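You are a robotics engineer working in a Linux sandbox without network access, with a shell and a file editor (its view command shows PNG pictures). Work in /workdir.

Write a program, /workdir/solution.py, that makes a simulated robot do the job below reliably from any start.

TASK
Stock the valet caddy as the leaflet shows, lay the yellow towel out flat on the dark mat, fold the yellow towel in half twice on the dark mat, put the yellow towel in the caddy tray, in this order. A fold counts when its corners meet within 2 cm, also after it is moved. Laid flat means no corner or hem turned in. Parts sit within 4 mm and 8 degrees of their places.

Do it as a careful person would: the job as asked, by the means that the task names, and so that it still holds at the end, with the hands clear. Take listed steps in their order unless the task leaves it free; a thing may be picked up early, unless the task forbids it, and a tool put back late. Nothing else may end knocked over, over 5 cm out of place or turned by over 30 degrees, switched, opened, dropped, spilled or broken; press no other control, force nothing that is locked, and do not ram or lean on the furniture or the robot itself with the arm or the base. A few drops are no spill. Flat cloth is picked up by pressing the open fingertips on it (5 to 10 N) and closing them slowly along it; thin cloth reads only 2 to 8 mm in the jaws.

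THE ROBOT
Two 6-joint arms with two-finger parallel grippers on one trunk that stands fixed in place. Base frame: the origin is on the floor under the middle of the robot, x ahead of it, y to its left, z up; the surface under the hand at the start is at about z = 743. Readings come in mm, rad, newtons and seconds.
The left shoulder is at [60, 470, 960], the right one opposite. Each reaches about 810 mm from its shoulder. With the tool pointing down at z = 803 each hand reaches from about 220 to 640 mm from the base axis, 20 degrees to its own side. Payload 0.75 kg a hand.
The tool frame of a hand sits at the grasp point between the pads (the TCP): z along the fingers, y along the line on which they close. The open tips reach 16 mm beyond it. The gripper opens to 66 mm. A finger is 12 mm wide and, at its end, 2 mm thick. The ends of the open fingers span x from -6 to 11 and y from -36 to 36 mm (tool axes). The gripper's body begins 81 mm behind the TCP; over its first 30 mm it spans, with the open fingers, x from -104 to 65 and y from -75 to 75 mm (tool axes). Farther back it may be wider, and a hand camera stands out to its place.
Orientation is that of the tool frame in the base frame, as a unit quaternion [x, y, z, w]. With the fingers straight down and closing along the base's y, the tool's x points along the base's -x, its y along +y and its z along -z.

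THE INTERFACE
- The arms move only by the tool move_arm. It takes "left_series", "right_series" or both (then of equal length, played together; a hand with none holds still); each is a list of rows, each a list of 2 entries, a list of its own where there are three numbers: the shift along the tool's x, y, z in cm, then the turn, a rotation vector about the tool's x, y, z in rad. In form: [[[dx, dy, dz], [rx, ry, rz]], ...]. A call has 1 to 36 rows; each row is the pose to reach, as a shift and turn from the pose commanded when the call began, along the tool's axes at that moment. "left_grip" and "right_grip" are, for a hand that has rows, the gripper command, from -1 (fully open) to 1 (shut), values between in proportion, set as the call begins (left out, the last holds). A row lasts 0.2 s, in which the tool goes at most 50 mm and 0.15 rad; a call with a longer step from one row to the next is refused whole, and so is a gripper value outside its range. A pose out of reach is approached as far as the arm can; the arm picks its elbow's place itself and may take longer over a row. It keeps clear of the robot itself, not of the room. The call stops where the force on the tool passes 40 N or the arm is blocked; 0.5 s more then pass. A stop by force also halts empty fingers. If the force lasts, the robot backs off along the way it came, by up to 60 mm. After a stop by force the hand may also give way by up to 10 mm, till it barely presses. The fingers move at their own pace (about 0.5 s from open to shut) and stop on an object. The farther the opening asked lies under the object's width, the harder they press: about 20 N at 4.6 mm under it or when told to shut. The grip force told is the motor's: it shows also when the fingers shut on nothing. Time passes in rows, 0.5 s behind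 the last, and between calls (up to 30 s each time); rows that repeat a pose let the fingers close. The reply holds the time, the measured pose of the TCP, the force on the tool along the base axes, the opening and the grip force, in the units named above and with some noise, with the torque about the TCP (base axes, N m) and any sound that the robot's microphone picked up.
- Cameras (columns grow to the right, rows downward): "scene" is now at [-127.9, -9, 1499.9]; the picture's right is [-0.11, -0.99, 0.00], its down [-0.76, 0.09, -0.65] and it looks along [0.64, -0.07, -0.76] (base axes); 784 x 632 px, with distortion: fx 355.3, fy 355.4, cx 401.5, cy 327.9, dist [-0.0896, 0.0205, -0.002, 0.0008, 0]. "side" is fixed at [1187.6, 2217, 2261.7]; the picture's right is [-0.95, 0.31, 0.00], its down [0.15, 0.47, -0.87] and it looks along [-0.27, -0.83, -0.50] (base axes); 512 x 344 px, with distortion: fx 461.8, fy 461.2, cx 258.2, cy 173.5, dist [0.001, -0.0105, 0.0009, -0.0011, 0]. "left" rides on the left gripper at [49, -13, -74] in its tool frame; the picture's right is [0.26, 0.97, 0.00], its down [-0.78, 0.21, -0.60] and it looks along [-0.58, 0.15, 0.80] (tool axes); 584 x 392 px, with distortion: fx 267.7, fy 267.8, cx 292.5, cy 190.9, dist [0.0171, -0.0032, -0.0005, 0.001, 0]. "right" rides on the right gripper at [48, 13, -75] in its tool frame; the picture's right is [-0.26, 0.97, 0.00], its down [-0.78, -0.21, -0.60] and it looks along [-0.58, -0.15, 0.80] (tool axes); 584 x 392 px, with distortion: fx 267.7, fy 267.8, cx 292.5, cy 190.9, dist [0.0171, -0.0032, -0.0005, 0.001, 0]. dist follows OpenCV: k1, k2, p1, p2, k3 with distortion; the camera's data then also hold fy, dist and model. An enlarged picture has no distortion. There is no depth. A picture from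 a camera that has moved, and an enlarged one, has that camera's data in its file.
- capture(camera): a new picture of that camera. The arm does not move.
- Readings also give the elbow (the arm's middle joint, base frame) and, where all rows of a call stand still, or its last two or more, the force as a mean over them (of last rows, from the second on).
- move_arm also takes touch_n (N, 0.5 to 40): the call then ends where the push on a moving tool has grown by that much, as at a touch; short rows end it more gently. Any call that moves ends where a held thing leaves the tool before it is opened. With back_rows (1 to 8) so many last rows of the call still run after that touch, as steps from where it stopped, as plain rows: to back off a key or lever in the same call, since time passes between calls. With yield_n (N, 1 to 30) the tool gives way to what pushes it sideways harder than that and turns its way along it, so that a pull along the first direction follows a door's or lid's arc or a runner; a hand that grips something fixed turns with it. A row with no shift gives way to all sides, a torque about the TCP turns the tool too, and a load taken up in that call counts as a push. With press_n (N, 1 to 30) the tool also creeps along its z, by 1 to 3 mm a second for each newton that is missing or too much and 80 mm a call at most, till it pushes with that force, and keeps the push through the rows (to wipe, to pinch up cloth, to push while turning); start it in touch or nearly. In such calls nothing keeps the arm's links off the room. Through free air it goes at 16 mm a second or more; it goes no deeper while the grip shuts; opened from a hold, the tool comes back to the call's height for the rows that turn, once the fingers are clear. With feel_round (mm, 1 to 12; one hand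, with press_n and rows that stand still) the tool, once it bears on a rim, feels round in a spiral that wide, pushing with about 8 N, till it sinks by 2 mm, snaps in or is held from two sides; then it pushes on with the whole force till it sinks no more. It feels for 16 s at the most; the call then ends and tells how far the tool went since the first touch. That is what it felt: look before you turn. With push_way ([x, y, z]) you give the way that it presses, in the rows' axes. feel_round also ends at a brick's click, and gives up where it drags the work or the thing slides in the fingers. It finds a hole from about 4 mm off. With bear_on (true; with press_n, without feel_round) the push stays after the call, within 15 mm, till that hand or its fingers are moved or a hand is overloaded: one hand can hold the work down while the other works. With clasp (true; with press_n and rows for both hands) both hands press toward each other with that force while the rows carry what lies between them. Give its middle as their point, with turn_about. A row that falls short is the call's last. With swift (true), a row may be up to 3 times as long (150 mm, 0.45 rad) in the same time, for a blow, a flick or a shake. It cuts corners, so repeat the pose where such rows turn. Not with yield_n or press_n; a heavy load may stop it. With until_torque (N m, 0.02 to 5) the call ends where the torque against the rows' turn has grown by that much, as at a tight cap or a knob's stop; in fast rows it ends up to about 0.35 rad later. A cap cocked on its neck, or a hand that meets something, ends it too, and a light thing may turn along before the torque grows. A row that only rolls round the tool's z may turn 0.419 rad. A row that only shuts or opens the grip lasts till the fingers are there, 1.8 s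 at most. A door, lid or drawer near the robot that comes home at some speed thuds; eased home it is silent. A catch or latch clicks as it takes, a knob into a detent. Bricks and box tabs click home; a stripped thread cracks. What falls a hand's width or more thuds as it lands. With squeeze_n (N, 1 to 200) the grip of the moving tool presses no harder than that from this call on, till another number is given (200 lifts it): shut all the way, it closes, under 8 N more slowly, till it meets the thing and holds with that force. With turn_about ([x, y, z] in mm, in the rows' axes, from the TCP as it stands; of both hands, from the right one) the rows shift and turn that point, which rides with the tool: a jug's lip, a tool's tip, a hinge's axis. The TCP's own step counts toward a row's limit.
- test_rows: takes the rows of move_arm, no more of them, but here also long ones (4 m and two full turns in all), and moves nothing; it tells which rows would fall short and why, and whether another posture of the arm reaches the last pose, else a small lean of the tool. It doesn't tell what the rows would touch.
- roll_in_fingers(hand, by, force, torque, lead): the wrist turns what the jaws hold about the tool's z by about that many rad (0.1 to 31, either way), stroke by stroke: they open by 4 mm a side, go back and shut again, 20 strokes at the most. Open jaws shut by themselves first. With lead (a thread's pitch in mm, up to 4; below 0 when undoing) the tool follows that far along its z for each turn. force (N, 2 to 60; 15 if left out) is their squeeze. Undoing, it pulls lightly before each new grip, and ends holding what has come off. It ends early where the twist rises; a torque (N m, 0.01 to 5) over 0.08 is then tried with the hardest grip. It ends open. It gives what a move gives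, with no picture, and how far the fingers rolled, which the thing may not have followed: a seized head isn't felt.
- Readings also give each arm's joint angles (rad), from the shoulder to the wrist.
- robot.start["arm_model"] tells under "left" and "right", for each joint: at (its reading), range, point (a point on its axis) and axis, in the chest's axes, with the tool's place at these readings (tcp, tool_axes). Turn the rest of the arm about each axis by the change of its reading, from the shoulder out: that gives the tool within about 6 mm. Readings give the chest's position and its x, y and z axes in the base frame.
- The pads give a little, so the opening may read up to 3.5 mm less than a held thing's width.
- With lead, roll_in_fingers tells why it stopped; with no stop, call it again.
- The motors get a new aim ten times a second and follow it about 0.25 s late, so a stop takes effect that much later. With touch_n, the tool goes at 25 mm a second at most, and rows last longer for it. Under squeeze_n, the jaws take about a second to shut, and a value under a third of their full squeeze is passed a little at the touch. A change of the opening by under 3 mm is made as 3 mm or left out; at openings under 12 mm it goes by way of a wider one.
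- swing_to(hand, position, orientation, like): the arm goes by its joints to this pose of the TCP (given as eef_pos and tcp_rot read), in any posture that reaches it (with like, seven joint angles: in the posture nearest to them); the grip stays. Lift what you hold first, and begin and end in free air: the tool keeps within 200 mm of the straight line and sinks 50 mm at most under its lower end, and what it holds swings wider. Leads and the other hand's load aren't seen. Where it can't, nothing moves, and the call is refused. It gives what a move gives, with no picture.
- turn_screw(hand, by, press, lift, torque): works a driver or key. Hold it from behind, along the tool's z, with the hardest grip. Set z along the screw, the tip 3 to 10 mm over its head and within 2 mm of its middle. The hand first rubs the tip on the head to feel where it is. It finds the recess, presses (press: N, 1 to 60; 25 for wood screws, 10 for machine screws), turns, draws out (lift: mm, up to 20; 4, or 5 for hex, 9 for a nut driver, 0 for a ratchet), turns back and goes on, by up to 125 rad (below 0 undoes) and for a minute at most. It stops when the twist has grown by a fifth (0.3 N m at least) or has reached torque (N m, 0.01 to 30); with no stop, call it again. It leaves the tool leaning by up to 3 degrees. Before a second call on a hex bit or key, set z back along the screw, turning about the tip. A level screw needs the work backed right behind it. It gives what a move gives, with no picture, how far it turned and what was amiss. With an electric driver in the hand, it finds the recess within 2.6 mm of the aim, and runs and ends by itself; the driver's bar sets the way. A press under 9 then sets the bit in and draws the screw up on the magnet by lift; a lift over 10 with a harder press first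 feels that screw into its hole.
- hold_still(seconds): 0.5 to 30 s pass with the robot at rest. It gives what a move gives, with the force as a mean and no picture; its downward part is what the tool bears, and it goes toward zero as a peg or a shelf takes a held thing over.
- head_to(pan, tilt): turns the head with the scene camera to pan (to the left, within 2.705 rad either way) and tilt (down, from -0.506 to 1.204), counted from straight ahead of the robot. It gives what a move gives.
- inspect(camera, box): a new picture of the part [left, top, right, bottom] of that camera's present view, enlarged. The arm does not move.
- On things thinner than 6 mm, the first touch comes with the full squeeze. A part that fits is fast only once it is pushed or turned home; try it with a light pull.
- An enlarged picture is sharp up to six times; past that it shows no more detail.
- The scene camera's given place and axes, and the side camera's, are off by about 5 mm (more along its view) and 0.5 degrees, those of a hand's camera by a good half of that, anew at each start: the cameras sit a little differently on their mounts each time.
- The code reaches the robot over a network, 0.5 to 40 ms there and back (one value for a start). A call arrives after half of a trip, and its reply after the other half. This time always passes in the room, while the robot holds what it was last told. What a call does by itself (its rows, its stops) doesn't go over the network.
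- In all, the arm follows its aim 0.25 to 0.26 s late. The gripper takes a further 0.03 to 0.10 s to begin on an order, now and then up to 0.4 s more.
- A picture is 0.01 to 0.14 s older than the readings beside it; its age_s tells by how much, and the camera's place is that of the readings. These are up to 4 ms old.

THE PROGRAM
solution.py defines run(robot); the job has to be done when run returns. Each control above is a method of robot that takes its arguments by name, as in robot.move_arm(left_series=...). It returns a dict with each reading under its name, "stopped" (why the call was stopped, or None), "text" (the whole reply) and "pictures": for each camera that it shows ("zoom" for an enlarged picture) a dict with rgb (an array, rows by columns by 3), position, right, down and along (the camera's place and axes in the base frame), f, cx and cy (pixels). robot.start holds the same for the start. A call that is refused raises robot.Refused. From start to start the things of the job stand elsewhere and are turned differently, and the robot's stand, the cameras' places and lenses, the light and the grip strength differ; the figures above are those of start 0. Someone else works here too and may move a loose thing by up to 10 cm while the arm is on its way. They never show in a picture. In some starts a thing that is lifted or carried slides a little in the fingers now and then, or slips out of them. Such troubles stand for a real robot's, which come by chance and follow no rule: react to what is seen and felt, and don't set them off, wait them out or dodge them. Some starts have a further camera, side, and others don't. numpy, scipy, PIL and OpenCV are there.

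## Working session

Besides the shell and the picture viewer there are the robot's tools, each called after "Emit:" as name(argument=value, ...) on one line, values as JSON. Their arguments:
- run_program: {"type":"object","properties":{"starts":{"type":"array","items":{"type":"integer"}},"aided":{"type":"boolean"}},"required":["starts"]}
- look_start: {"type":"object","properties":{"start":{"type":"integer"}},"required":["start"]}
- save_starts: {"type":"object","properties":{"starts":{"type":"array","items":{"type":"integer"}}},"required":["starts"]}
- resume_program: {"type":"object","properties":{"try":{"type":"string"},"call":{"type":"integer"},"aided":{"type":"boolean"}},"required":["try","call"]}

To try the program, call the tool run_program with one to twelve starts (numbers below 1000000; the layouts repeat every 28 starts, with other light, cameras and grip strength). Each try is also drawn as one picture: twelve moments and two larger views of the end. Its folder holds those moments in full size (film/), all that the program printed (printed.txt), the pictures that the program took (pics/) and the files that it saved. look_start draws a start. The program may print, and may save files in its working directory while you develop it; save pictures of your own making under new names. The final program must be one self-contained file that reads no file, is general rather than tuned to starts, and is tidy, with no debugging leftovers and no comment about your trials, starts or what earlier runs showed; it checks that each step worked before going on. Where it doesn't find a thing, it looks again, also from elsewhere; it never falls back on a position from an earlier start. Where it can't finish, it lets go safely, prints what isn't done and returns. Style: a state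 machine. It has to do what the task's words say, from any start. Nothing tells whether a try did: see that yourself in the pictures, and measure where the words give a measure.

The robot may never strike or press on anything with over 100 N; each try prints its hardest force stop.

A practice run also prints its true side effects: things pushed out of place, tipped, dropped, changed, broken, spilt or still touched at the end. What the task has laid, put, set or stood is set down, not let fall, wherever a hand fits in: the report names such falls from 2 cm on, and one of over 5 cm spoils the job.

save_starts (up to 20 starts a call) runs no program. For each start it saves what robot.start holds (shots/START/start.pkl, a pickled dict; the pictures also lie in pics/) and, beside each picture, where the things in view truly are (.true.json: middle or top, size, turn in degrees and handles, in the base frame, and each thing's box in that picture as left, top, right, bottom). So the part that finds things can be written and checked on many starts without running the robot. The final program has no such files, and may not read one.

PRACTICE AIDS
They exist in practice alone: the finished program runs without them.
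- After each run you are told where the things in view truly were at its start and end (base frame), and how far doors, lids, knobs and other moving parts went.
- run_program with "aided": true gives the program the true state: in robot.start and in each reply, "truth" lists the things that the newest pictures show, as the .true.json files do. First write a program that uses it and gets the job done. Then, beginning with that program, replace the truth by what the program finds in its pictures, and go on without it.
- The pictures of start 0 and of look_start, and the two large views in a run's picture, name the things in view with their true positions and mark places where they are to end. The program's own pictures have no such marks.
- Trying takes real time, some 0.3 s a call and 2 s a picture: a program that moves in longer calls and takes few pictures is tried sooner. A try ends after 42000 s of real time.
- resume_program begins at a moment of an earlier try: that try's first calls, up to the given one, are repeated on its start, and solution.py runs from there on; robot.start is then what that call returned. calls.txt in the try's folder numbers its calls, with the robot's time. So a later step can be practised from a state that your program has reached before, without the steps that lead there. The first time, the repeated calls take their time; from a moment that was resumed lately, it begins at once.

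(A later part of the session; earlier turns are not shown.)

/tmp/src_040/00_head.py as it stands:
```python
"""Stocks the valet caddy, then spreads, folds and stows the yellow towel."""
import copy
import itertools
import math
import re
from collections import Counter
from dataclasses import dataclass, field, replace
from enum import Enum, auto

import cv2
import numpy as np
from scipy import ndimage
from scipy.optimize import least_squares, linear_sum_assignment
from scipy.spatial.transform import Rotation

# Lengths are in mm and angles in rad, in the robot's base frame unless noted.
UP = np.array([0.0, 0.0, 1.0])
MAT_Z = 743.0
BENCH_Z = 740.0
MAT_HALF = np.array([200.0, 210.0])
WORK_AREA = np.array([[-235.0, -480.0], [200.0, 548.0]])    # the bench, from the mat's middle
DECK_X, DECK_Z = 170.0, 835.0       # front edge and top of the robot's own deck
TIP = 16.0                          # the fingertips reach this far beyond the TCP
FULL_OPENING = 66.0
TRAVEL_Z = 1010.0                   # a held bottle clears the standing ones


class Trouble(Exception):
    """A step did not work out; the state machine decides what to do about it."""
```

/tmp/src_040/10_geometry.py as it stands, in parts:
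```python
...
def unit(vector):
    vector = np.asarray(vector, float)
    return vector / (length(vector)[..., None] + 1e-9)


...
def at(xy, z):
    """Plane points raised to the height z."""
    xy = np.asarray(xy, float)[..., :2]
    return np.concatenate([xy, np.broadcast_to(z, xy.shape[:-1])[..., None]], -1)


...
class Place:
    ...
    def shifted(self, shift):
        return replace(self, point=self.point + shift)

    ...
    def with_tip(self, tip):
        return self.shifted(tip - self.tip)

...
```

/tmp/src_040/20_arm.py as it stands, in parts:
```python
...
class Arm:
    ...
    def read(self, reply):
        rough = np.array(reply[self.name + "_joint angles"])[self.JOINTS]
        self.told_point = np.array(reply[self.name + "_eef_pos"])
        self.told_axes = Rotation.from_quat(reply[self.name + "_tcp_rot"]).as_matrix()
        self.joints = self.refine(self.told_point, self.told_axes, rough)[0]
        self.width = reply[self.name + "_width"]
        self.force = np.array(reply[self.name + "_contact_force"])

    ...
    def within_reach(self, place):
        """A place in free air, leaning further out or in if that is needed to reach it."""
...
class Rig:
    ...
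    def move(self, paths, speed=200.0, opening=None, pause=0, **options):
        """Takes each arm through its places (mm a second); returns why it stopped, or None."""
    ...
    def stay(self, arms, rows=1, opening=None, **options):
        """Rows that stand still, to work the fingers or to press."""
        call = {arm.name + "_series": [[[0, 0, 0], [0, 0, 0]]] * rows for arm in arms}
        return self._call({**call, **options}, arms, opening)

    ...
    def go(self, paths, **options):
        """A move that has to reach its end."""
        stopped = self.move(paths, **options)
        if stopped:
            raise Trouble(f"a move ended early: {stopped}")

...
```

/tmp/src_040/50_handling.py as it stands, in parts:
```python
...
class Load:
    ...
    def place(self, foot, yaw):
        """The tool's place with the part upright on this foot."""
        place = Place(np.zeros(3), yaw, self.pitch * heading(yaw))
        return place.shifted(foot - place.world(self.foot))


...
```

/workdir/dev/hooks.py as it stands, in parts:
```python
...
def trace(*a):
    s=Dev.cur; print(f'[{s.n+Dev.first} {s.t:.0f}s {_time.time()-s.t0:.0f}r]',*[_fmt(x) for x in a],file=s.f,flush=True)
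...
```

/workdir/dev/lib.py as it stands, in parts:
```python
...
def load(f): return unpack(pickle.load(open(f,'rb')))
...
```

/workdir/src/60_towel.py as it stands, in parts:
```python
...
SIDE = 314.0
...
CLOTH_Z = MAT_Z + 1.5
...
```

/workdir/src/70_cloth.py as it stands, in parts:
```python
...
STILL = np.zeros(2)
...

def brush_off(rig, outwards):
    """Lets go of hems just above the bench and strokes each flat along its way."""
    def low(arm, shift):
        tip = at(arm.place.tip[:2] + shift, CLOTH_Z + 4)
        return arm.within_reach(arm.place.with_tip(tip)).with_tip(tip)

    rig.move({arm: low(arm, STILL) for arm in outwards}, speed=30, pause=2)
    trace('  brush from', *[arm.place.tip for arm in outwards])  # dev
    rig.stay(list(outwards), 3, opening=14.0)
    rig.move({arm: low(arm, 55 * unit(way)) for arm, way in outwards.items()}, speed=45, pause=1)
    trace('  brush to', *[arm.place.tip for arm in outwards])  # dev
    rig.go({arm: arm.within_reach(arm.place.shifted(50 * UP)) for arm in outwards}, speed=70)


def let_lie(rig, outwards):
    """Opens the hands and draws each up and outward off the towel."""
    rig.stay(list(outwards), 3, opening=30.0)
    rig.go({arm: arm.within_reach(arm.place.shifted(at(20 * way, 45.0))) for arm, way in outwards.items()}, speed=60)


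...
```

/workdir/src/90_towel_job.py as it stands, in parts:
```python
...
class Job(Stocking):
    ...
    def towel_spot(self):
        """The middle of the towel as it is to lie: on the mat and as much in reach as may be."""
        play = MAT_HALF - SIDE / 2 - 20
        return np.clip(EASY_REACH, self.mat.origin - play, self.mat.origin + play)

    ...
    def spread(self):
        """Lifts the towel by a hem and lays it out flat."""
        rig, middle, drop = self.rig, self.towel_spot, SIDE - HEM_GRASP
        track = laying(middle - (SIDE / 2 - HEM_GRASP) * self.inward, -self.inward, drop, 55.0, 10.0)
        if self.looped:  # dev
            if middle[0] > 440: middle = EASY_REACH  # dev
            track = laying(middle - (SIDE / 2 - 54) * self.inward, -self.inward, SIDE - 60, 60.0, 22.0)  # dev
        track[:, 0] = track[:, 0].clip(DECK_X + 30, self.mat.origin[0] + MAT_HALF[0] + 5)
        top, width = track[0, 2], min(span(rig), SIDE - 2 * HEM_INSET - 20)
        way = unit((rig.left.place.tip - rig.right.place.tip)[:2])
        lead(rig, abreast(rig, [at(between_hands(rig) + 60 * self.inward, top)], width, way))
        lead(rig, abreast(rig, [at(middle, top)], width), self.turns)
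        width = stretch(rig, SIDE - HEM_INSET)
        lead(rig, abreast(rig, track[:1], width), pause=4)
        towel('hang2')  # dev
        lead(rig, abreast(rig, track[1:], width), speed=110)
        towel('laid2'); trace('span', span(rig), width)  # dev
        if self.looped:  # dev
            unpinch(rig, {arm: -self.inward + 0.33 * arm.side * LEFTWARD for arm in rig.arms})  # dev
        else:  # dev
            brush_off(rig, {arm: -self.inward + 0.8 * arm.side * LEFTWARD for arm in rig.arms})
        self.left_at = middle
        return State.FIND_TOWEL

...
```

```bash
cd /workdir && cat dev/hooks.py dev/b.sh dev/build.py dev/dry2.py dev/mock.py; ls exp; cat exp/full.py exp/tw.py exp/res.py | head -80
```

```text
# ---- development hooks
import pickle as _pickle, time as _time, os as _os, traceback as _tb
class Dev:
    cur=None; first=0
    def __init__(s,robot):
        s._r=robot; s.start=robot.start; s.Refused=robot.Refused; s.n=0; s.t=robot.start.get('time',0); s.t0=_time.time()
        s.f=open('log.txt','w'); s.T={}; s.calls=open('calls.pkl','wb'); Dev.cur=s; s._note('start',{},robot.start); s.k=0; s.pics=[]
        _os.makedirs('dbg',exist_ok=True)
    def _note(s,name,kw,r):
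        for t in r.get('truth') or []: s.T[t['name']]=t
        s.t=r.get('time',s.t)
        _pickle.dump((s.n,name,kw,{k:v for k,v in r.items() if k!='pictures'}),s.calls); s.calls.flush()
    def __getattr__(s,name):
        def call(**kw):
            s.n+=1; r=getattr(s._r,name)(**kw); s._note(name,kw,r)
            extra=[l for l in r['text'].split('\n') if any(w in l for w in ('stopped','reach','sound','heard','left the','slip','thud','click')) and 'as much as was asked' not in l]
            if extra and name!='test_rows': trace('   !',name,' | '.join(extra)[:260])
            return r
        return call
def _fmt(a):
    if isinstance(a,np.ndarray): return str(np.round(a.astype(float),1 if np.abs(a).max(initial=0)>5 else 2).tolist()).replace(' ','')
    if isinstance(a,(float,np.floating)): return '%.2f'%a
    if isinstance(a,(list,tuple)): return '['+','.join(_fmt(x) for x in a)+']'
    return str(a)
def trace(*a):
    s=Dev.cur; print(f'[{s.n+Dev.first} {s.t:.0f}s {_time.time()-s.t0:.0f}r]',*[_fmt(x) for x in a],file=s.f,flush=True)
def keep(tag,obj=None,**kw):
    """saves views (as png + pickle) or other objects"""
    s=Dev.cur; s.k+=1; base=f'dbg/{s.k:03d}_{tag}'
    def pack(o):
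        if isinstance(o,View):
            d=dict(o.__dict__); d['rgb']=cv2.imencode('.png',o.rgb)[1]; d['free']=cv2.imencode('.png',o.free.astype(np.uint8))[1]
            return ('View',{k:v for k,v in d.items() if k in('rgb','free','origin','axes','lens','distortion','size','joints','eye')})
        if isinstance(o,(Frame,Place)): return (type(o).__name__,dict(o.__dict__))
        if isinstance(o,Arm): return o.name
        if isinstance(o,(list,tuple)): return [pack(x) for x in o]
        if isinstance(o,dict): return {pack(k):pack(x) for k,x in o.items()}
        return o
    _pickle.dump(dict(obj=pack(obj),truth=dict(s.T),n=s.n,**pack(kw)),open(base+'.pkl','wb'))
def refresh_truth():
    s=Dev.cur; s.capture(camera='scene'); return s.T
def snap(tag,c,h):
    """scene zoom for my own eyes"""
    s=Dev.cur; v=View(s.start['pictures']['scene']) if 'scene' in s.start['pictures'] else getattr(s,'_sv',None) if '_sv' in s.__dict__ else None
    if v is None: v=s._sv=View(s.capture(camera='scene')['pictures']['scene'])
    P=np.array([[c[0]+a*h[0],c[1]+b*h[1],c[2]+e*h[2]] for a in (-1,1) for b in (-1,1) for e in (-1,1)])
    uv=v.project(P); lo=np.maximum(uv.min(0),0); hi=np.minimum(uv.max(0),[783,631])
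    z=View(s.inspect(camera='scene',box=[int(lo[0]),int(lo[1]),int(hi[0]),int(hi[1])])['pictures']['zoom']); keep(tag,z); return z
def guarded(fn):
    def run(robot):
        d=Dev(robot)
        try: fn(d)
        except Exception: trace('CRASH',_tb.format_exc()[-900:]); print('CRASH',_tb.format_exc()[-200:])
        trace('end')
    return run
def report(part):
    if not Dev.cur.T: return
    T=refresh_truth(); t=T['valet caddy']; F=Frame(np.array(t['centre'][:2]),math.radians(t['yaw']))
    trace('RESULT',part.colour,F.local(T[part.name]['centre']),T[part.name]['centre'][2],T[part.name]['tilt'],t['centre'])
def towel(tag=''):
    T=refresh_truth(); t=T['yellow towel']; c=np.array(t['own_corners'])
    trace('TOWEL',tag,c,'open',t['lies_open'],'top',t['top_z'],{k:v for k,v in t.items() if k not in('name','centre','corners','top_z','own_corners','lies_open','box')})
    return c
def save_job(job,name='job'):
    rig=job.rig
    d=dict(start={k:v for k,v in Dev.cur.start.items() if k!='pictures'},arms=[dict(offsets=a.offsets,mount=a.mount,lag=a.lag,gains=a.gains) for a in rig.arms],
           mat=(job.mat.origin,job.mat.yaw),caddy=(job.caddy.origin,job.caddy.yaw) if job.caddy else None,n=Dev.cur.n,first=Dev.first)
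    _pickle.dump(d,open(name+'.pkl','wb')); trace('SAVED',name)
def scene(mat,tag,z=800.,h=(260,330,80)): return snap(tag,at(mat.origin+[0,40],z),h)
def jaws(rig,arm,tag='jaws'):
    if not Dev.jaws: return
    u,w=(292+(35 if arm.name=='left' else -35)*0,150)
    z=rig._true_view(arm,Dev.cur.inspect(camera=arm.name,box=[u-110,w-100,u+110,w+120])['pictures']['zoom']); keep(tag,z)
Dev.jaws=False
def fold_dist(c):
    d=length(c[:,None]-c[None]); return np.round(d[np.triu_indices(4,1)])
def closeup(rig,arm,p,yaw,lean,dist=150,half=35,tag='close'):
    try:
        pl=arm.within_reach(arm.aimed(np.array(p,float),dist,yaw,np.array(lean,float))); rig.travel(arm,pl,height=HOVER_Z+20,opening=FULL_OPENING,pause=2)
    except Trouble as t: trace('no closeup',t); return
    v=rig.look(arm); P=np.array(p)+half*np.array([[1,1,0],[1,-1,0],[-1,1,0],[-1,-1,0],[0,0,.6]]); keep(tag,rig.enlarge(arm,v,P))
#!/bin/bash
# b.sh exp1 exp2 ... : concatenates experiments and builds
cd /workdir; rm -f /tmp/exp.py; for f in "$@"; do cat exp/$f.py >> /tmp/exp.py; done; python3 dev/build.py /tmp/exp.py
"""build.py [exp.py|final]  -> /workdir/solution.py"""
import sys,glob,re
mode=sys.argv[1]
src=''.join(open(f).read() for f in sorted(glob.glob('/workdir/src/*.py')))
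if mode=='final':
    src='\n'.join(l for l in src.split('\n') if not l.rstrip().endswith('# dev')).rstrip()+'\n'
else:
    src+='\n'+open('/workdir/dev/hooks.py').read()+'\n'+open(mode).read()
compile(src,'solution.py','exec')
open('/workdir/solution.py','w').write(src)
"""kinematic dry run of the towel states on all mats"""
from mock import *
import lib,traceback
g=vars(lib); g.update(towel=lambda *a:np.zeros((4,3)),scene=lambda *a,**k:None,jaws=lambda *a,**k:None,snap=lambda *a,**k:None,closeup=lambda *a,**k:None,fold_dist=lambda c:0,trace=lambda *a:print(*a) if '-v' in sys.argv else None)
MockRig.press=lambda s,shifts,force,rows,opening=None,**o:s.stay(list(shifts),rows,opening,press_n=force)
def rect(c,w,h,a=0.): return Frame(np.array(c,float),a).world(np.array([[1,1],[-1,1],[-1,-1],[1,-1]])*[w/2,h/2])
for m in MATS:
  for var in (0,1,2,3):
    g['VARIANT']=lambda j:var
    job=make(m); job.left_at=None; job.scoops={}; job.visits=Counter(); job.looped=False; job.inward=AHEAD; rig=job.rig; L,R=rig.arms; job.locate_caddy=lambda:None
    job.caddy=Frame(job.mat.origin+[0,-410.],1.0+var*1.3); job.standing=lambda:[]
    st=State.FIND_TOWEL; c=job.mat.world([110,370]); rig.polys=[c+np.array([[-160,0],[-60,-100],[80,-70],[80,70],[-60,100]])]; seq=[]; n=0
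    try:
        while st is not State.DONE:
            if st is State.DOUBLE: h=L.place.tip[:2]; rig.polys=[h+np.array([[0,0],[-90,-310],[0,-400],[90,-310]])]; rig.taut=315
            if st is State.TAKE_SECOND: h=L.place.tip[:2]; rig.polys=[h+np.array([[0,0],[-215,-215],[0,-430]])]
            if st is State.SPREAD:
                rig.taut=258; n+=1; mid=EASY_REACH if job.looped and job.towel_spot[0]>440 else job.towel_spot; rig.polys=[rect(mid,320-(30 if n<=var else 0),320)]
            if st is State.FOLD_ONCE:
                rig.taut=270; x=job.towel_spot[0]; ys=max(m[1]-110,-100); ol=g['let_lie']
                def ll(r,o): r.polys=[rect([x,ys],SIDE,160)]; ol(r,o); g['let_lie']=ol
                g['let_lie']=ll
            if st is State.FOLD_AGAIN:
                def ll(r,o): r.polys=[rect([max(m[0]-80,400),ys],160,160)]; ol(r,o); g['let_lie']=ol
                g['let_lie']=ll
            if st is State.STOW:
                def ll(r,o): r.polys=[rect(job.caddy.world(TRAY_MIDDLE),160,160)]; ol(r,o); g['let_lie']=ol
                g['let_lie']=ll
            seq.append(st.name[:9]); st=getattr(job,st.name.lower())()
            if len(seq)>22: break
        print(m,var,'ok',len(seq),round(rig.maxlean,2))
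    except Exception as e:
        tb=traceback.extract_tb(sys.exc_info()[2]); print(m,var,seq[-1],repr(e)[:90],[(f.name,f.lineno) for f in tb[1:3]])
        if 'ol' in globals(): g['let_lie']=ol
"""kinematic dry run: reach and exceptions only"""
from lib import *
import lib
S0=start(0) if callable(start) else None
class MockRig(Rig):
    def __init__(s):
        super().__init__(FakeRobot(S0)); s.polys=[]; s.log=[]; s.maxlean=0; s.moves=0; s.taut=1e9
        for a in s.arms: a.width=66.
        s.pic={a:S0['pictures'][a.name] for a in s.arms}; s.eyes={a:a.eye(View(s.pic[a])) for a in s.arms}
    def move(s,paths,speed=200.,opening=None,pause=0,**o):
        paths={a:p if isinstance(p,list) else [p] for a,p in paths.items()}
        s._keep_apart(s._steps(paths,speed))
        for a,steps in s._steps(paths,speed).items():
            pl=[a.solve(q,slack=0.1) for q in steps]
            if any(j is None for j in pl): raise Trouble(f'way out of {a.name} reach {[np.round(q.point) for q,j in zip(steps,pl) if j is None][0]}')
            a.joints=pl[-1]; a.told_point,a.told_axes,_=a.forward(a.joints)
            if opening is not None: a.width=max(opening,2.5)
            s.maxlean=max(s.maxlean,*[length(q.lean) for q in steps])
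        s.moves+=1; pull=max(0,span(s)-s.taut)*0.6; w=unit(s.right.place.tip-s.left.place.tip); s.left.force=pull*w; s.right.force=-pull*w
    def stay(s,arms,rows=1,opening=None,**o):
        for a in arms:
            if opening is not None: a.width=max(opening,2.5)
            if 'press_n' in o: a.force=np.array([0,0,9.])
    def wait(s,t): pass
    def allows(s,a,p): return True
    def look(s,a):
        v=View(s.pic[a]); v.origin,v.axes=a.camera(a.joints,s.eyes[a],a.offsets,a.mount); v.rgb=np.full_like(v.rgb,70)
        for P in s.polys:
            P=np.array(P,float); Q=np.vstack([np.linspace(p,q,20) for p,q in zip(P,np.roll(P,-1,0))])
            cv2.fillPoly(v.rgb,[(v.project(at(Q,CLOTH_Z)).clip(-3000,3000)*8).astype(np.int32)],(220,190,40),cv2.LINE_AA,3)
        return v.behind([a.place.world(o) for o in a.finger_outlines()])
for n in ('towel','scene','save_job','report'): setattr(lib,n,lambda *a,**k:None)
def make(mat):
    job=Job.__new__(Job); job.rig=MockRig(); job.mat=Frame(np.array(mat,float),0.); job.towel=None; job.turns={}; job.failures=Counter(); job.seated=[]; job.feet={}
    job.caddy=Frame(job.mat.origin+[0,-410.],0.); return job
MATS=[(385,-10),(385,40),(435,-110),(435,40),(485,-110),(485,-160)]
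if '-h' in sys.argv:
    _ka=Rig._keep_apart
    def ka(s,ways):
        try: _ka(s,ways)
        except Trouble:
            now={a:a.place for a in s.arms}
            for ps in list(zip(*ways.values()))[::2]:
                P={**now,**dict(zip(ways,ps))}; print([(np.round(p.tip),round(p.yaw,2),np.round(p.lean,2)) for p in P.values()],round(hands_apart(*P.values())))
            sys.exit()
    Rig._keep_apart=ka
base.py
c1.py
c2.py
cl.py
cm.py
e1.py
e2.py
e2b.py
e3.py
e4.py
e5.py
full.py
res.py
s1.py
s2.py
s3.py
s4.py
s5.py
s6.py
s7.py
s8.py
stock.py
t1.py
t2.py
tw.py
def main(robot): run_job(Job(robot),State.CALIBRATE)
run=guarded(main)
def main(robot): run_job(resumed(robot,Job),State.FIND_TOWEL)
run=guarded(main)

import base64 as _b
_RES=_pickle.loads(_b.b64decode(b'gASVRSAAAAAAAABdlCh9lCiMA2tleZSMFm51bXB5Ll9jb3JlLm11bHRpYXJyYXmUjAxfcmVjb25zdHJ1Y3SUk5SMBW51bXB5lIwHbmRhcnJheZSTlEsAhZRDAWKUh5RSlChLAUsGhZRoBowFZHR5cGWUk5SMAmY4lImIh5RSlChLA4wBPJROTk5K/////0r/////SwB0lGKJQzDNzMzMzHR0QDMzMzMza31AzczMzMxukEDNzMzMzAx/QDMzMzMzk13AzczMzMyqkECUdJRijAVzdGFydJR9lCiMCWFybV9tb2RlbJR9lCiMBGxlZnSUfZQojAJhdJRdlChHP+aJIlMRHwxHP73B55Z8rqdHAAAAAAAAAABHP/g1XvH93r5Hv0yCFsYVIqdHP/hnYg7o0Q9HP+aCAc1fmcRljAVyYW5nZZRdlChdlChHwAhvRJEpiJBHQAhvRJEpiJBlXZQoR7/9CtA9mpVCRz/zjDTBqKxcZV2UKEcAAAAAAAAAAEcAAAAAAAAAAGVdlChHP6HfuTibUgBHQAjagElme19lXZQoR8AIb0SRKYiQR0AIb0SRKYiQZV2UKEe//VJUYKpkw0dAAZfG+9Jz1mVdlChHwAhvRJEpiJBHQAhvRJEpiJBlZYwFcG9pbnSUXZQoXZQoR0BOAAAAAAAAR0B9YAAAAAAAR8BIDMzMzMzNZV2UKEdATgAAAAAAAEdAfWAAAAAAAEcAAAAAAAAAAGVdlChHQE4AAAAAAABHQH1gAAAAAABHAAAAAAAAAABlXZQoR0BgczMzMzMzR0B5kzMzMzMzR0ByMZmZmZmaZV2UKEdAcbzMzMzMzUdAcX5mZmZmZkdAcXZmZmZmZmVdlChHQHZ8zMzMzM1HQGrmZmZmZmZHQHEYAAAAAABlXZQoR0B2bmZmZmZmR0BrBmZmZmZmR0BlGZmZmZmaZWWMBGF4aXOUXZQoXZQoRwAAAAAAAAAARwAAAAAAAAAAR7/wAAAAAAAAZV2UKEc/5LhR64UeuEc/6GJN0vGp/EcAAAAAAAAAAGVdlChHAAAAAAAAAABHAAAAAAAAAABHAAAAAAAAAABlXZQoRz/kuFHrhR64Rz/oYk3S8an8RwAAAAAAAAAAZV2UKEe/6FenhsImgUc/5K9PDYRNAUc/reaa1Cw8n2VdlChHP+S5I6Kcd5pHP+hiTdLxqfxHP0o24uscQy1lXZQoRz+DC+De0ojOR7+CbpeNT987Rz/v/y5I6KceZWWMBnNsaWRlc5RdlCiJiYmJiYmJZYwDdGNwlF2UKEdAdmAAAAAAAEdAayAAAAAAAEdAUnMzMzMzM2WMCXRvb2xfYXhlc5RdlChdlChHv/AAAAAAAABHPxo24uscQy1HP4FocrAgxJxlXZQoRz8qNuLrHEMtRz/wAAAAAAAARz+CbpeNT987ZV2UKEe/gWhysCDEnEc/gm6XjU/fO0e/7/8uSOinHmVldYwFcmlnaHSUfZQoaB1dlChHP+yEdvKlpGpHP8uctoSL61tHAAAAAAAAAABHP/YRChN/OMVHP1E0BOpKjBVHP/joFFDv3JxHP+xqqOtGNJhlaB9dlChdlChHwAhvRJEpiJBHQAhvRJEpiJBl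XZQoR7/9CtA9mpVCRz/zjDTBqKxcZV2UKEcAAAAAAAAAAEcAAAAAAAAAAGVdlChHP6HfuTibUgBHQAjagElme19lXZQoR8AIb0SRKYiQR0AIb0SRKYiQZV2UKEe//VJUYKpkw0dAAZfG+9Jz1mVdlChHwAhvRJEpiJBHQAhvRJEpiJBlZWgoXZQoXZQoR0BOAAAAAAAAR8B9YAAAAAAAR8BIAAAAAAAAZV2UKEdATgAAAAAAAEfAfWAAAAAAAEcAAAAAAAAAAGVdlChHQE4AAAAAAABHwH1gAAAAAABHAAAAAAAAAABlXZQoR0BhHMzMzMzNR8B3bMzMzMzNR0BxhMzMzMzNZV2UKEdAcGmZmZmZmkfAa2mZmZmZmkdAcTgAAAAAAGVdlChHQHRWZmZmZmZHwGGwAAAAAABHQHERmZmZmZplXZQoR0B0SZmZmZmaR8BhyZmZmZmaR0BlCZmZmZmaZWVoMV2UKF2UKEcAAAAAAAAAAEcAAAAAAAAAAEc/8AAAAAAAAGVdlChHv+jkjopx3mpHP+Qb2lEZzgdHAAAAAAAAAABlXZQoRwAAAAAAAAAARwAAAAAAAAAARwAAAAAAAAAAZV2UKEe/6OSOinHeakc/5BvaURnOB0cAAAAAAAAAAGVdlChHP+QbCJoCdSVHP+jiGWUr08NHv5itq59Vmz1lXZQoR7/o47zTWoWIRz/kHKwIMSbpRz9SBbwBo24vZV2UKEe/fX2/SH/Lkke/fRTjvNNahke/7/8uSOinHmVlaDpdlCiJiYmJiYmJZWg8XZQoR0B0QAAAAAAAR8Bh3MzMzMzNR0BSUzMzMzMzZWg+XZQoXZQoR7/wAAAAAAAAR79keuFHrhR7Rz96NuLrHEMtZV2UKEe/ZHrhR64Ue0c/8AAAAAAAAEe/fRTjvNNahmVdlChHv3o24uscQy1Hv30U47zTWoZHv/AAAAAAAABlZXV1jA5jaGVzdCBwb3NpdGlvbpRdlChHv7mZmZmZmZpHv7mZmZmZmZpHQI4AAAAAAABldYwEYXJtc5RdlCh9lCiMB29mZnNldHOUaAVoCEsAhZRoCoeUUpQoSwFLBoWUaA+MAmY4lImIh5RSlChLA2gTTk5OSv////9K/////0sAdJRiiUMws8TJctx4bL/IcYu49vdpP4/t3sM3EYe/lpDNExAceD9+5qVK/zqFP46RMm1darE/lHSUYowFbW91bnSUaAVoCEsAhZRoCoeUUpQoSwFLBoWUaHCJQzBOv4o/F9D9P46/5zi+csu/v2Cbkw2LA0Ds6jOW4t8zv0DlHm/bOly/SMTaKYs+Sb+UdJRijANsYWeUaAVoCEsAhZRoCoeUUpQoSwFLBoWUaHCJQzD6fmq8dJNoP9zCF6jw2aW/+n5qvHSTeL+0iQZ12othP/yp8dJNYmA//Knx0k1icD+UdJRijAVnYWluc5RoBWgISwCFlGgKh5RSlChLAUsDhZRocIlDGAAAAAAAAPA/hP1WG+o/8D+KIpvhtJjwP5R0lGJ1fZQoaGloBWgISwCFlGgKh5RSlChLAUsGhZRocIlDMMDiNL1DHGE/KGmmOatobD/022vPh9+Jv1+dGM1plnK/J7Mkm5SDgz9el0snv1OMP5R0lGJodGgFaAhLAIWUaAqHlFKUKEsBSwaFlGhwiUMw4QSeO22jFEAsRfKXyw8GQCE5g44QlQjAE56lgrqEWL/Sec/uHathPzTa9H4N4PS+lHSUYmh7aAVoCEsAhZRoCoeUUpQoSwFLBoWUaHCJQzD6fmq8dJNoP5JSGgFc6KW/+n5qvHSTeL8BwAcs0blfv/yp8dJNYmA//Knx0k1icD+UdJRiaIJoBWgISwCFlGgKh5RSlChLAUsDhZRocIlDGFh6V4dhbPA/FS+QSbow8D8AAAAAAADwP5R0lGJ1ZYwDbWF0lGgFaAhLAIWUaAqHlFKUKEsBSwKFlGhwiUMQ0lTUr7lbe0Ab0yzYQklOwJR0lGJoA4wGc2NhbGFylJOUaBJDCIzvjwnvMQg/lIaUUpSGlIwFY2FkZHmUaAVoCEsAhZRoCoeUUpQoSwFLAoWUaHCJQxC7qcU2Q457QLwgdjWTGn3AlHSUYmiqaBJDCJsRQbec8fI/lIaUUpSGlIwEY2FsbJRN0AGMBG5hbWWUjA8wNDBfc3RhcnQxNTo0NjSUdX2UKGgCaAVoCEsAhZRoCoeUUpQoSwFLBoWUaBKJQzBmZmZmZm5+QM3MzMzMrFxAmpmZmZnzkEAAAAAAAAh1QJqZmZmZeX3AmpmZmZmHkECUdJRiaBd9lChoGX2UKIwEbGVmdJR9lCiMAmF0lF2UKEc/1Y7zTWoWHkc/xD2alUIcBEc/JkhA4XGfgEc/92VVxS5y2ke/QQoTfzjFQ0c/+JAj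Y7JXAEc/1XJHRTjvNWWMBXJhbmdllF2UKF2UKEfACG9EkSmIkEdACG9EkSmIkGVdlChHv/0K0D2alUJHP/OMNMGorFxlXZQoRwAAAAAAAAAARwAAAAAAAAAAZV2UKEc/od+5OJtSAEdACNqASWZ7X2VdlChHwAhvRJEpiJBHQAhvRJEpiJBlXZQoR7/9UlRgqmTDR0ABl8b70nPWZV2UKEfACG9EkSmIkEdACG9EkSmIkGVljAVwb2ludJRdlChdlChHQE4AAAAAAABHQH1gAAAAAABHwEgMzMzMzM1lXZQoR0BOAAAAAAAAR0B9YAAAAAAARwAAAAAAAAAAZV2UKEdATgAAAAAAAEdAfWAAAAAAAEcAAAAAAAAAAGVdlChHQGQDMzMzMzNHQHswAAAAAABHQHHuZmZmZmZlXZQoR0B1yZmZmZmaR0B3DmZmZmZmR0BxTmZmZmZmZV2UKEdAe65mZmZmZkdAdP5mZmZmZkdAcQAAAAAAAGVdlChHQHuYAAAAAABHQHUIAAAAAABHQGTpmZmZmZplZYwEYXhpc5RdlChdlChHAAAAAAAAAABHAAAAAAAAAABHv/AAAAAAAABlXZQoRz/VJUYKpkwwRz/uM5wOvt+kRwAAAAAAAAAAZV2UKEcAAAAAAAAAAEcAAAAAAAAAAEcAAAAAAAAAAGVdlChHP9UlRgqmTDBHP+4znA6+36RHAAAAAAAAAABlXZQoR7/uKpkwvg3tRz/VHrhR64UfRz+pZSvTw2ETZV2UKEc/1SbpeNT99Ec/7jOcDr7fpEc/QGJN0vGp/GVdlChHP4qfvnbItDlHv3TjvNNahYhHP+//Lkjopx5lZYwGc2xpZGVzlF2UKImJiYmJiYlljAN0Y3CUXZQoR0B7hmZmZmZmR0B1EAAAAAAAR0BSEzMzMzMzZYwJdG9vbF9heGVzlF2UKF2UKEe/7/8uSOinHkc/Sjbi6xxDLUc/iPxQSBbwB2VdlChHP0o24uscQy1HP/AAAAAAAABHP3TjvNNahYhlXZQoR7+I/FBIFvAHRz9047zTWoWIR7/v/y5I6KceZWV1jAVyaWdodJR9lChoyF2UKEc/7rThHbypaUc/4YPPLPldT0cAAAAAAAAAAEc/8cTQE6kqMEc/TIIWxhUip0c/+ABzV+Zw40c/7pQHiWE9MmVoyl2UKF2UKEfACG9EkSmIkEdACG9EkSmIkGVdlChHv/0K0D2alUJHP/OMNMGorFxlXZQoRwAAAAAAAAAARwAAAAAAAAAAZV2UKEc/od+5OJtSAEdACNqASWZ7X2VdlChHwAhvRJEpiJBHQAhvRJEpiJBlXZQoR7/9UlRgqmTDR0ABl8b70nPWZV2UKEfACG9EkSmIkEdACG9EkSmIkGVlaNNdlChdlChHQE4AAAAAAABHwH1gAAAAAABHwEgAAAAAAABlXZQoR0BOAAAAAAAAR8B9YAAAAAAARwAAAAAAAAAAZV2UKEdATgAAAAAAAEfAfWAAAAAAAEcAAAAAAAAAAGVdlChHQGZZmZmZmZpHwHLIAAAAAABHQGwmZmZmZmZlXZQoR0ByUZmZmZmaR8BhKZmZmZmaR0Bp+ZmZmZmaZV2UKEdAdeTMzMzMzUfAS9mZmZmZmkdAaOMzMzMzM2VdlChHQHXTMzMzMzNHwEyMzMzMzM1HQFeZmZmZmZplZWjcXZQoXZQoRwAAAAAAAAAARwAAAAAAAAAARz/wAAAAAAAAZV2UKEe/6jU/fO2RaEc/4lyR0U47zUcAAAAAAAAAAGVdlChHAAAAAAAAAABHAAAAAAAAAABHAAAAAAAAAABlXZQoR7/qNT987ZFoRz/iXJHRTjvNRwAAAAAAAAAAZV2UKEc/4ktdzGPxQUc/6hvaURnOB0e/tkWhysCDEmVdlChHv+o0bcXWOIZHP+JdY4hllK9HP0o24uscQy1lXZQoR7+EeuFHrhR7R7+Ka1Cw8nuzR7/v/y5I6KceZWVo5V2UKImJiYmJiYllaOddlChHQHXEzMzMzM1HwE0mZmZmZmZHv+MzMzMzMzNlaOldlChdlChHv/AAAAAAAABHv2llK9PDYRNHP4ML4N7SiM5lXZQoR79qNuLrHEMtRz/v/y5I6KceR7+Ka1Cw8nuzZV2UKEe/gtdzGPxQSEe/imtQsPJ7s0e/7/8uSOinHmVldXVoZF2UKEe/uZmZmZmZmkc/uZmZmZmZmkdAjgAAAAAAAGV1aGZdlCh9lCiMB29mZnNldHOUaAVoCEsAhZRoCoeUUpQoSwFLBoWUaA+MAmY4lImIh5RSlChLA2gTTk5OSv////9K/////0sAdJRiiUMwd3QthnCBaD85TyHE6MBdP8ZONs4L0Hi/ukP5V7rxhr8HiuD1roGxPxBsba5RNpk/lHSU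YowFbW91bnSUaAVoCEsAhZRoCoeUUpQoSwFLBoWUahkBAACJQzAGG0LwRy7cv3CNaaflAfI/Bs7M0rkSGUDRA1x8lvo0P2w2sRBIdTS/RJfbgi6MNr+UdJRijANsYWeUaAVoCEsAhZRoCoeUUpQoSwFLBoWUahkBAACJQzD6fmq8dJNov52V4Ci+Gp+/+n5qvHSTeL/6fmq8dJNoP/yp8dJNYmA//Knx0k1icL+UdJRijAVnYWluc5RoBWgISwCFlGgKh5RSlChLAUsDhZRqGQEAAIlDGJI1rVA4LfA/AAAAAAAA8D9oxYQYWCDwP5R0lGJ1fZQoahIBAABoBWgISwCFlGgKh5RSlChLAUsGhZRqGQEAAIlDMKMetJGo/H6/suWjzBOyfb+ySfb68TKAP2WUGQG0aJY/aQISSDEZoj9wmC3u4qOTP5R0lGJqHQEAAGgFaAhLAIWUaAqHlFKUKEsBSwaFlGoZAQAAiUMwR8gdT3mzEkBGNfa8g/MSQDRjzwUKfxLAiA2KxDJTcb/lqhlw9Dx4v1rbkXINMDK/lHSUYmokAQAAaAVoCEsAhZRoCoeUUpQoSwFLBoWUahkBAACJQzD6fmq8dJNov/iuPjfJ/J+/+n5qvHSTeL/6fmq8dJNoP/yp8dJNYmA//Knx0k1icL+UdJRiaisBAABoBWgISwCFlGgKh5RSlChLAUsDhZRqGQEAAIlDGAAAAAAAAPA/IJWcl3ql8D+7V6nih2LxP5R0lGJ1ZWiiaAVoCEsAhZRoCoeUUpQoSwFLAoWUahkBAACJQxBTCbM3DpZ6QLUfAIMcakRAlHSUYmiqaBJDCNerxw94XWY/lIaUUpSGlGivaAVoCEsAhZRoCoeUUpQoSwFLAoWUahkBAACJQxDd1f/Y4j94QJi56CMlonjAlHSUYmiqaBJDCJyZyMyyMr8/lIaUUpSGlGi6TdoBaLuMDzA0MF9zdGFydDE2OjQ3NJR1fZQoaAJoBWgISwCFlGgKh5RSlChLAUsGhZRoEolDMGZmZmZmDn5AAAAAAABgYEBmZmZmZvaQQAAAAAAA+HRAzczMzMxUfcCamZmZmXuQQJR0lGJoF32UKGgZfZQojARsZWZ0lH2UKIwCYXSUXZQoRz/Rg88s+V1PR7+v/WDpTuOTRwAAAAAAAAAARz/85amoBJZoR79RNATqSowVRz/2km6XjU/fRz/RZyMkyDZlZYwFcmFuZ2WUXZQoXZQoR8AIb0SRKYiQR0AIb0SRKYiQZV2UKEe//QrQPZqVQkc/84w0waisXGVdlChHAAAAAAAAAABHAAAAAAAAAABlXZQoRz+h37k4m1IAR0AI2oBJZntfZV2UKEfACG9EkSmIkEdACG9EkSmIkGVdlChHv/1SVGCqZMNHQAGXxvvSc9ZlXZQoR8AIb0SRKYiQR0AIb0SRKYiQZWWMBXBvaW50lF2UKF2UKEdATgAAAAAAAEdAfWAAAAAAAEfASAAAAAAAAGVdlChHQE4AAAAAAABHQH1gAAAAAABHAAAAAAAAAABlXZQoR0BOAAAAAAAAR0B9YAAAAAAARwAAAAAAAAAAZV2UKEdAWMzMzMzMzUdAfLAAAAAAAEdAcvGZmZmZmmVdlChHQHIOZmZmZmZHQHlczMzMzM1HQHDLMzMzMzNlXZQoR0B3+zMzMzMzR0B3sZmZmZmaR0BvcAAAAAAAZV2UKEdAd+gAAAAAAEdAd7mZmZmZmkdAYlmZmZmZmmVljARheGlzlF2UKF2UKEcAAAAAAAAAAEcAAAAAAAAAAEe/8AAAAAAAAGVdlChHP9FK9PDYRNBHP+7PQfIS13NHAAAAAAAAAABlXZQoRwAAAAAAAAAARwAAAAAAAAAARwAAAAAAAAAAZV2UKEc/0Ur08NhE0Ec/7s9B8hLXc0cAAAAAAAAAAGVdlChHv+5aHKwIMSdHP9EJa7mMfihHP8YEGJN0vGplXZQoRz/RTjvNNahYRz/uz0HyEtdzRz9QYk3S8an8ZV2UKEc/iMfigkC3gEe/cgW8AaNuL0c/7/8uSOinHmVljAZzbGlkZXOUXZQoiYmJiYmJiWWMA3RjcJRdlChHQHfWZmZmZmZHQHfAAAAAAABHQEnmZmZmZmZljAl0b29sX2F4ZXOUXZQoXZQoR7/v/y5I6KceRz9QYk3S8an8Rz+HJHRTjvNNZV2UKEc/UGJN0vGp/Ec/8AAAAAAAAEc/cgW8AaNuL2VdlChHv4ckdFOO801HP3IFvAGjbi9Hv+//Lkjopx5lZXWMBXJpZ2h0lH2UKGprAQAAXZQoRz/xrqdH2AXmRz/kaF23azu4RwAAAAAAAAAARz/lR28qWkadRz828AaNuLrHRz/9q6nR9gF5Rz/xqxcE/0NCZWptAQAAXZQoXZQoR8AI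b0SRKYiQR0AIb0SRKYiQZV2UKEe//QrQPZqVQkc/84w0waisXGVdlChHAAAAAAAAAABHAAAAAAAAAABlXZQoRz+h37k4m1IAR0AI2oBJZntfZV2UKEfACG9EkSmIkEdACG9EkSmIkGVdlChHv/1SVGCqZMNHQAGXxvvSc9ZlXZQoR8AIb0SRKYiQR0AIb0SRKYiQZWVqdgEAAF2UKF2UKEdATgAAAAAAAEfAfWAAAAAAAEfASAzMzMzMzWVdlChHQE4AAAAAAABHwH1gAAAAAABHAAAAAAAAAABlXZQoR0BOAAAAAAAAR8B9YAAAAAAARwAAAAAAAAAAZV2UKEdAZDZmZmZmZkfAcLszMzMzM0dAabMzMzMzM2VdlChHQG8JmZmZmZpHwFfTMzMzMzNHQHAoAAAAAABlXZQoR0ByOZmZmZmaR8AiZmZmZmZmR0Bx0AAAAAAAZV2UKEdAcizMzMzMzUfAJTMzMzMzM0dAZomZmZmZmmVlan8BAABdlChdlChHAAAAAAAAAABHAAAAAAAAAABHP/AAAAAAAABlXZQoR7/sl41P3ztkRz/cvg3tKIznRwAAAAAAAAAAZV2UKEcAAAAAAAAAAEcAAAAAAAAAAEcAAAAAAAAAAGVdlChHv+yXjU/fO2RHP9y+De0ojOdHAAAAAAAAAABlXZQoRz/btkWhysCDRz/rkjopx3mnRz/Q9B8hLXcyZV2UKEe/7JeNT987ZEc/3LxqfvnbI0c/Ojbi6xxDLWVdlChHv33mmtQsPJ9Hv4xDLKV6eGxHv+//Lkjopx5lZWqIAQAAXZQoiYmJiYmJiWVqigEAAF2UKEdAciMzMzMzM0fAJ8zMzMzMzUdAVVMzMzMzM2VqjAEAAF2UKF2UKEe/8AAAAAAAAEcAAAAAAAAAAEc/ep++dsi0OWVdlChHvxo24uscQy1HP+//Lkjopx5Hv4xDLKV6eGxlXZQoR796n752yLQ5R7+MQyylenhsR7/v/y5I6KceZWV1dWhkXZQoR7+5mZmZmZmaR4AAAAAAAAAAR0COAAAAAAAAZXVoZl2UKH2UKIwHb2Zmc2V0c5RoBWgISwCFlGgKh5RSlChLAUsGhZRoD4wCZjiUiYiHlFKUKEsDaBNOTk5K/////0r/////SwB0lGKJQzDtaRC0RCeRPxNugfhPFHI/3cxXcZZJdL9TC/AsaFOiv9XTLdpVTJo/VIURGy2EjD+UdJRijAVtb3VudJRoBWgISwCFlGgKh5RSlChLAUsGhZRqvAEAAIlDMEaCMAdMTBLAHxrAQuZ/4z/pIBoj6V0SQGa91A2B3mI/4hp2r8h4Uz9uAfJFzY8Uv5R0lGKMA2xhZ5RoBWgISwCFlGgKh5RSlChLAUsGhZRqvAEAAIlDMPp+arx0k2g/ZdgM33Hypb/6fmq8dJN4v8eq1KGFTWI//Knx0k1iYD8pMFUYDbxvP5R0lGKMBWdhaW5zlGgFaAhLAIWUaAqHlFKUKEsBSwOFlGq8AQAAiUMYFbXn/JKO8D9qhOXevR3wPwAAAAAAAPA/lHSUYnV9lChqtQEAAGgFaAhLAIWUaAqHlFKUKEsBSwaFlGq8AQAAiUMwxLpT9eunaL8phqQOCztmv39m/Fl4n2A/lFxh0mWoWL8WlNRNr22iP0u8CFheHIQ/lHSUYmrAAQAAaAVoCEsAhZRoCoeUUpQoSwFLBoWUarwBAACJQzB+hqq+1DH0v1xciXfQ3vO/GURSWG3G/z/kjd3lEdBfvzdNc6+fKly/pzawZDp1Kj+UdJRiascBAABoBWgISwCFlGgKh5RSlChLAUsGhZRqvAEAAIlDMFfh39otk2g/V/IsuEUspr/6fmq8dJN4vxpbiVQFzGA//Knx0k1iYD/8qfHSTWJwP5R0lGJqzgEAAGgFaAhLAIWUaAqHlFKUKEsBSwOFlGq8AQAAiUMYAAAAAAAA8D8W8QkkTx/wP7WGmtlAUPA/lHSUYnVlaKJoBWgISwCFlGgKh5RSlChLAUsChZRqvAEAAIlDEAwBbczA0npA2+xCBGFVQ0CUdJRiaKpoEkMITLlFL+LIcL+UhpRSlIaUaK9oBWgISwCFlGgKh5RSlChLAUsChZRqvAEAAIlDEOX+eEwSTn1A4Vv8Ea8eeMCUdJRiaKpoEkMI/YIwkVgj1j+UhpRSlIaUaLpNwAFou4wPMDQwX3N0YXJ0MjM6NDQ4lHVlLg=='))
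def resumed(robot,cls):
    s=robot.start; d=min(_RES,key=lambda d:length(d['key']-np.r_[s['left_eef_pos'],s['right_eef_pos']]))
    robot.start={**s,**d['start'],'pictures':{n:robot.capture(camera=n)['pictures'][n] for n in ('left','right')}}
    job=cls(robot); Dev.first=d['call']; job.resume_name=d['name']; trace('RESUMED',d['name'])
    for a,c in zip(job.rig.arms,d['arms']): a.offsets,a.mount,a.gains=c['offsets'],c['mount'],c['gains']
    job.mat=Frame(*d['mat']); job.caddy=Frame(*d['caddy']); save_job(job)
    return job
```

```bash
cd /workdir && cat dev/edit.py && python3 - <<'E'
import re
p='src/90_towel_job.py'; s=open(p).read()
s=s.replace("play = MAT_HALF - SIDE / 2 - 20","play = MAT_HALF - SIDE / 2 - 16")
s=s.replace("track[:, 0] = track[:, 0].clip(DECK_X + 30, self.mat.origin[0] + MAT_HALF[0] + 5)","track[:, 0] = track[:, 0].clip(DECK_X + 30, min(self.mat.origin[0] + MAT_HALF[0] + 5, 645))")
open(p,'w').write(s)
p='src/70_cloth.py'; s=open(p).read()
old=s[s.index("def brush_off"):s.index("def let_lie")]
new='''def brush_off(rig, outwards):
    """Lets go of hems just above the bench and strokes each flat along its way."""
    def low(arm, shift):
        for share in (1.0, 0.8, 0.6, 0.4, 0.0):
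            tip = at(arm.place.tip[:2] + share * shift, CLOTH_Z + 4)
            with suppress(Trouble):
                return arm.within_reach(arm.place.with_tip(tip)).with_tip(tip)
        return arm.place

    rig.move({arm: low(arm, STILL) for arm in outwards}, speed=30, pause=2)
    trace('  brush from', *[arm.place.tip for arm in outwards])  # dev
    rig.stay(list(outwards), 3, opening=14.0)
    rig.move({arm: low(arm, 55 * unit(way)) for arm, way in outwards.items()}, speed=45, pause=1)
    trace('  brush to', *[arm.place.tip for arm in outwards])  # dev
    rig.go({arm: arm.within_reach(arm.place.shifted(50 * UP)) for arm in outwards}, speed=70)


'''
s=s.replace(old,new); open(p,'w').write(s)
p='src/00_head.py'; s=open(p).read()
s=s.replace("from dataclasses","from contextlib import suppress\nfrom dataclasses"); open(p,'w').write(s)
E
cd dev && python3 dry2.py
```

```text
def sub(path,*pairs):
    s=open(path).read()
    for a,b in pairs:
        assert s.count(a)==1,(path,a,s.count(a))
        s=s.replace(a,b)
    open(path,'w').write(s)
def between(path,first,last,text):
    s=open(path).read(); a=s.index(first); b=s.index(last,a) if last else len(s)
    open(path,'w').write(s[:a]+text+s[b:])
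(385, -10) 0 ok 9 1.15
(385, -10) 1 ok 12 1.15
(385, -10) 2 ok 15 1.15
(385, -10) 3 ok 18 1.15
(385, 40) 0 ok 9 1.05
(385, 40) 1 ok 12 1.05
(385, 40) 2 ok 15 1.05
(385, 40) 3 ok 18 1.05
(435, -110) 0 ok 9 1.15
(435, -110) 1 ok 12 1.15
(435, -110) 2 ok 15 1.15
(435, -110) 3 ok 18 1.15
(435, 40) 0 ok 9 1.05
(435, 40) 1 ok 12 1.05
(435, 40) 2 ok 15 1.05
(435, 40) 3 ok 18 1.05
(485, -110) 0 ok 12 1.25
(485, -110) 1 ok 12 1.25
(485, -110) 2 ok 15 1.25
(485, -110) 3 ok 18 1.25
(485, -160) 0 ok 12 1.25
(485, -160) 1 ok 12 1.25
(485, -160) 2 ok 15 1.25
(485, -160) 3 ok 18 1.25
```

```bash
cd /workdir && sed -i 's/^Dev.jaws=False/Dev.jaws=True/' dev/hooks.py && dev/b.sh full && python3 - <<'E'
import json,glob
for n in range(28):
    fs=glob.glob(f'shots/{n}/pics/*scene*.true.json')
    t=json.load(open(fs[0]))
    t=t if isinstance(t,list) else t.get('things',t)
    d={x['name']:x for x in t}
    mat=[v for k,v in d.items() if 'mat' in k]
    c=d.get('valet caddy')
    print(n,mat[0]['centre'][:2] if mat else None,c and c['centre'][:2],c and c['yaw'], c and int(abs(c['centre'][0])/7)%4)
E
```

```text
Traceback (most recent call last):
  File "<stdin>", line 9, in <module>
KeyError: 'centre'
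```

```bash
cd /workdir && python3 - <<'E'
import json,glob
for n in range(28):
    fs=glob.glob(f'shots/{n}/pics/*scene*.true.json')
    t=json.load(open(fs[0]))
    t=t if isinstance(t,list) else t.get('things',t)
    d={x['name']:x for x in t}
    if n==0: print({k:list(v) for k,v in d.items()})
    mat=[v for k,v in d.items() if 'mat' in k]
    c=d.get('valet caddy')
    print(n,[m.get('top',m.get('centre')) for m in mat],c and c['centre'][:2],c and c['yaw'], c and int(abs(c['centre'][0])/7)%4)
E
```

```text
{'valet caddy': ['name', 'centre', 'size', 'yaw', 'tilt', 'foot_top_z', 'box'], 'glass cleaner bottle': ['name', 'centre', 'size', 'yaw', 'tilt', 'foot_top_z', 'box'], 'wax bottle': ['name', 'centre', 'size', 'yaw', 'tilt', 'foot_top_z', 'box'], 'wheel cleaner bottle': ['name', 'centre', 'size', 'yaw', 'tilt', 'foot_top_z', 'box'], 'touch-up paint stick': ['name', 'centre', 'size', 'yaw', 'tilt', 'foot_top_z', 'box'], 'lacquer stick': ['name', 'centre', 'size', 'yaw', 'tilt', 'foot_top_z', 'box'], 'door seal stick': ['name', 'centre', 'size', 'yaw', 'tilt', 'foot_top_z', 'box'], 'lock oil stick': ['name', 'centre', 'size', 'yaw', 'tilt', 'foot_top_z', 'box'], 'yellow towel': ['name', 'centre', 'corners', 'top_z', 'own_corners', 'lies_open', 'box'], 'dark mat': ['name', 'top', 'size', 'yaw'], 'caddy tray': ['name', 'top', 'size', 'yaw']}
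0 [[485.0, -110.0, 743.0]] [484.0, -532.0] 27.0 1
1 [[435.0, -60.0, 743.0]] [439.0, -522.0] 40.0 2
2 [[485.0, -110.0, 743.0]] [498.0, -536.0] -1.0 3
3 [[385.0, -10.0, 743.0]] [388.0, -419.0] -96.0 3
4 [[435.0, -110.0, 743.0]] [420.0, -564.0] -47.0 0
5 [[485.0, -160.0, 743.0]] [531.0, -583.0] -31.0 3
6 [[435.0, 40.0, 743.0]] [467.0, -399.0] -69.0 2
7 [[485.0, -110.0, 743.0]] [491.0, -479.0] -83.0 2
8 [[435.0, -60.0, 743.0]] [418.0, -484.0] 16.0 3
9 [[435.0, 40.0, 743.0]] [474.0, -373.0] -56.0 3
10 [[435.0, -60.0, 743.0]] [502.0, -479.0] -169.0 3
11 [[435.0, 40.0, 743.0]] [420.0, -424.0] 2.0 0
12 [[435.0, -60.0, 743.0]] [402.0, -473.0] -39.0 1
13 [[435.0, -60.0, 743.0]] [350.0, -482.0] 6.0 2
14 [[435.0, -60.0, 743.0]] [414.0, -460.0] -73.0 3
15 [[435.0, -60.0, 743.0]] [440.0, -464.0] 68.0 2
16 [[435.0, 40.0, 743.0]] [397.0, -395.0] 7.0 0
17 [[435.0, -60.0, 743.0]] [453.0, -480.0] -100.0 0
18 [[435.0, -110.0, 743.0]] [405.0, -509.0] 16.0 1
19 [[435.0, -10.0, 743.0]] [394.0, -407.0] 88.0 0
20 [[485.0, -110.0, 743.0]] [442.0, -457.0] -96.0 3
21 [[435.0, -60.0, 743.0]] [417.0, -451.0] -87.0 3
22 [[385.0, 40.0, 743.0]] [368.0, -381.0] 96.0 0
23 [[435.0, 40.0, 743.0]] [476.0, -385.0] 20.0 0
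24 [[485.0, -110.0, 743.0]] [471.0, -518.0] -72.0 3
25 [[435.0, 40.0, 743.0]] [513.0, -365.0] -12.0 1
26 [[435.0, 40.0, 743.0]] [473.0, -358.0] 165.0 3
27 [[435.0, -110.0, 743.0]] [501.0, -549.0] 26.0 3
```

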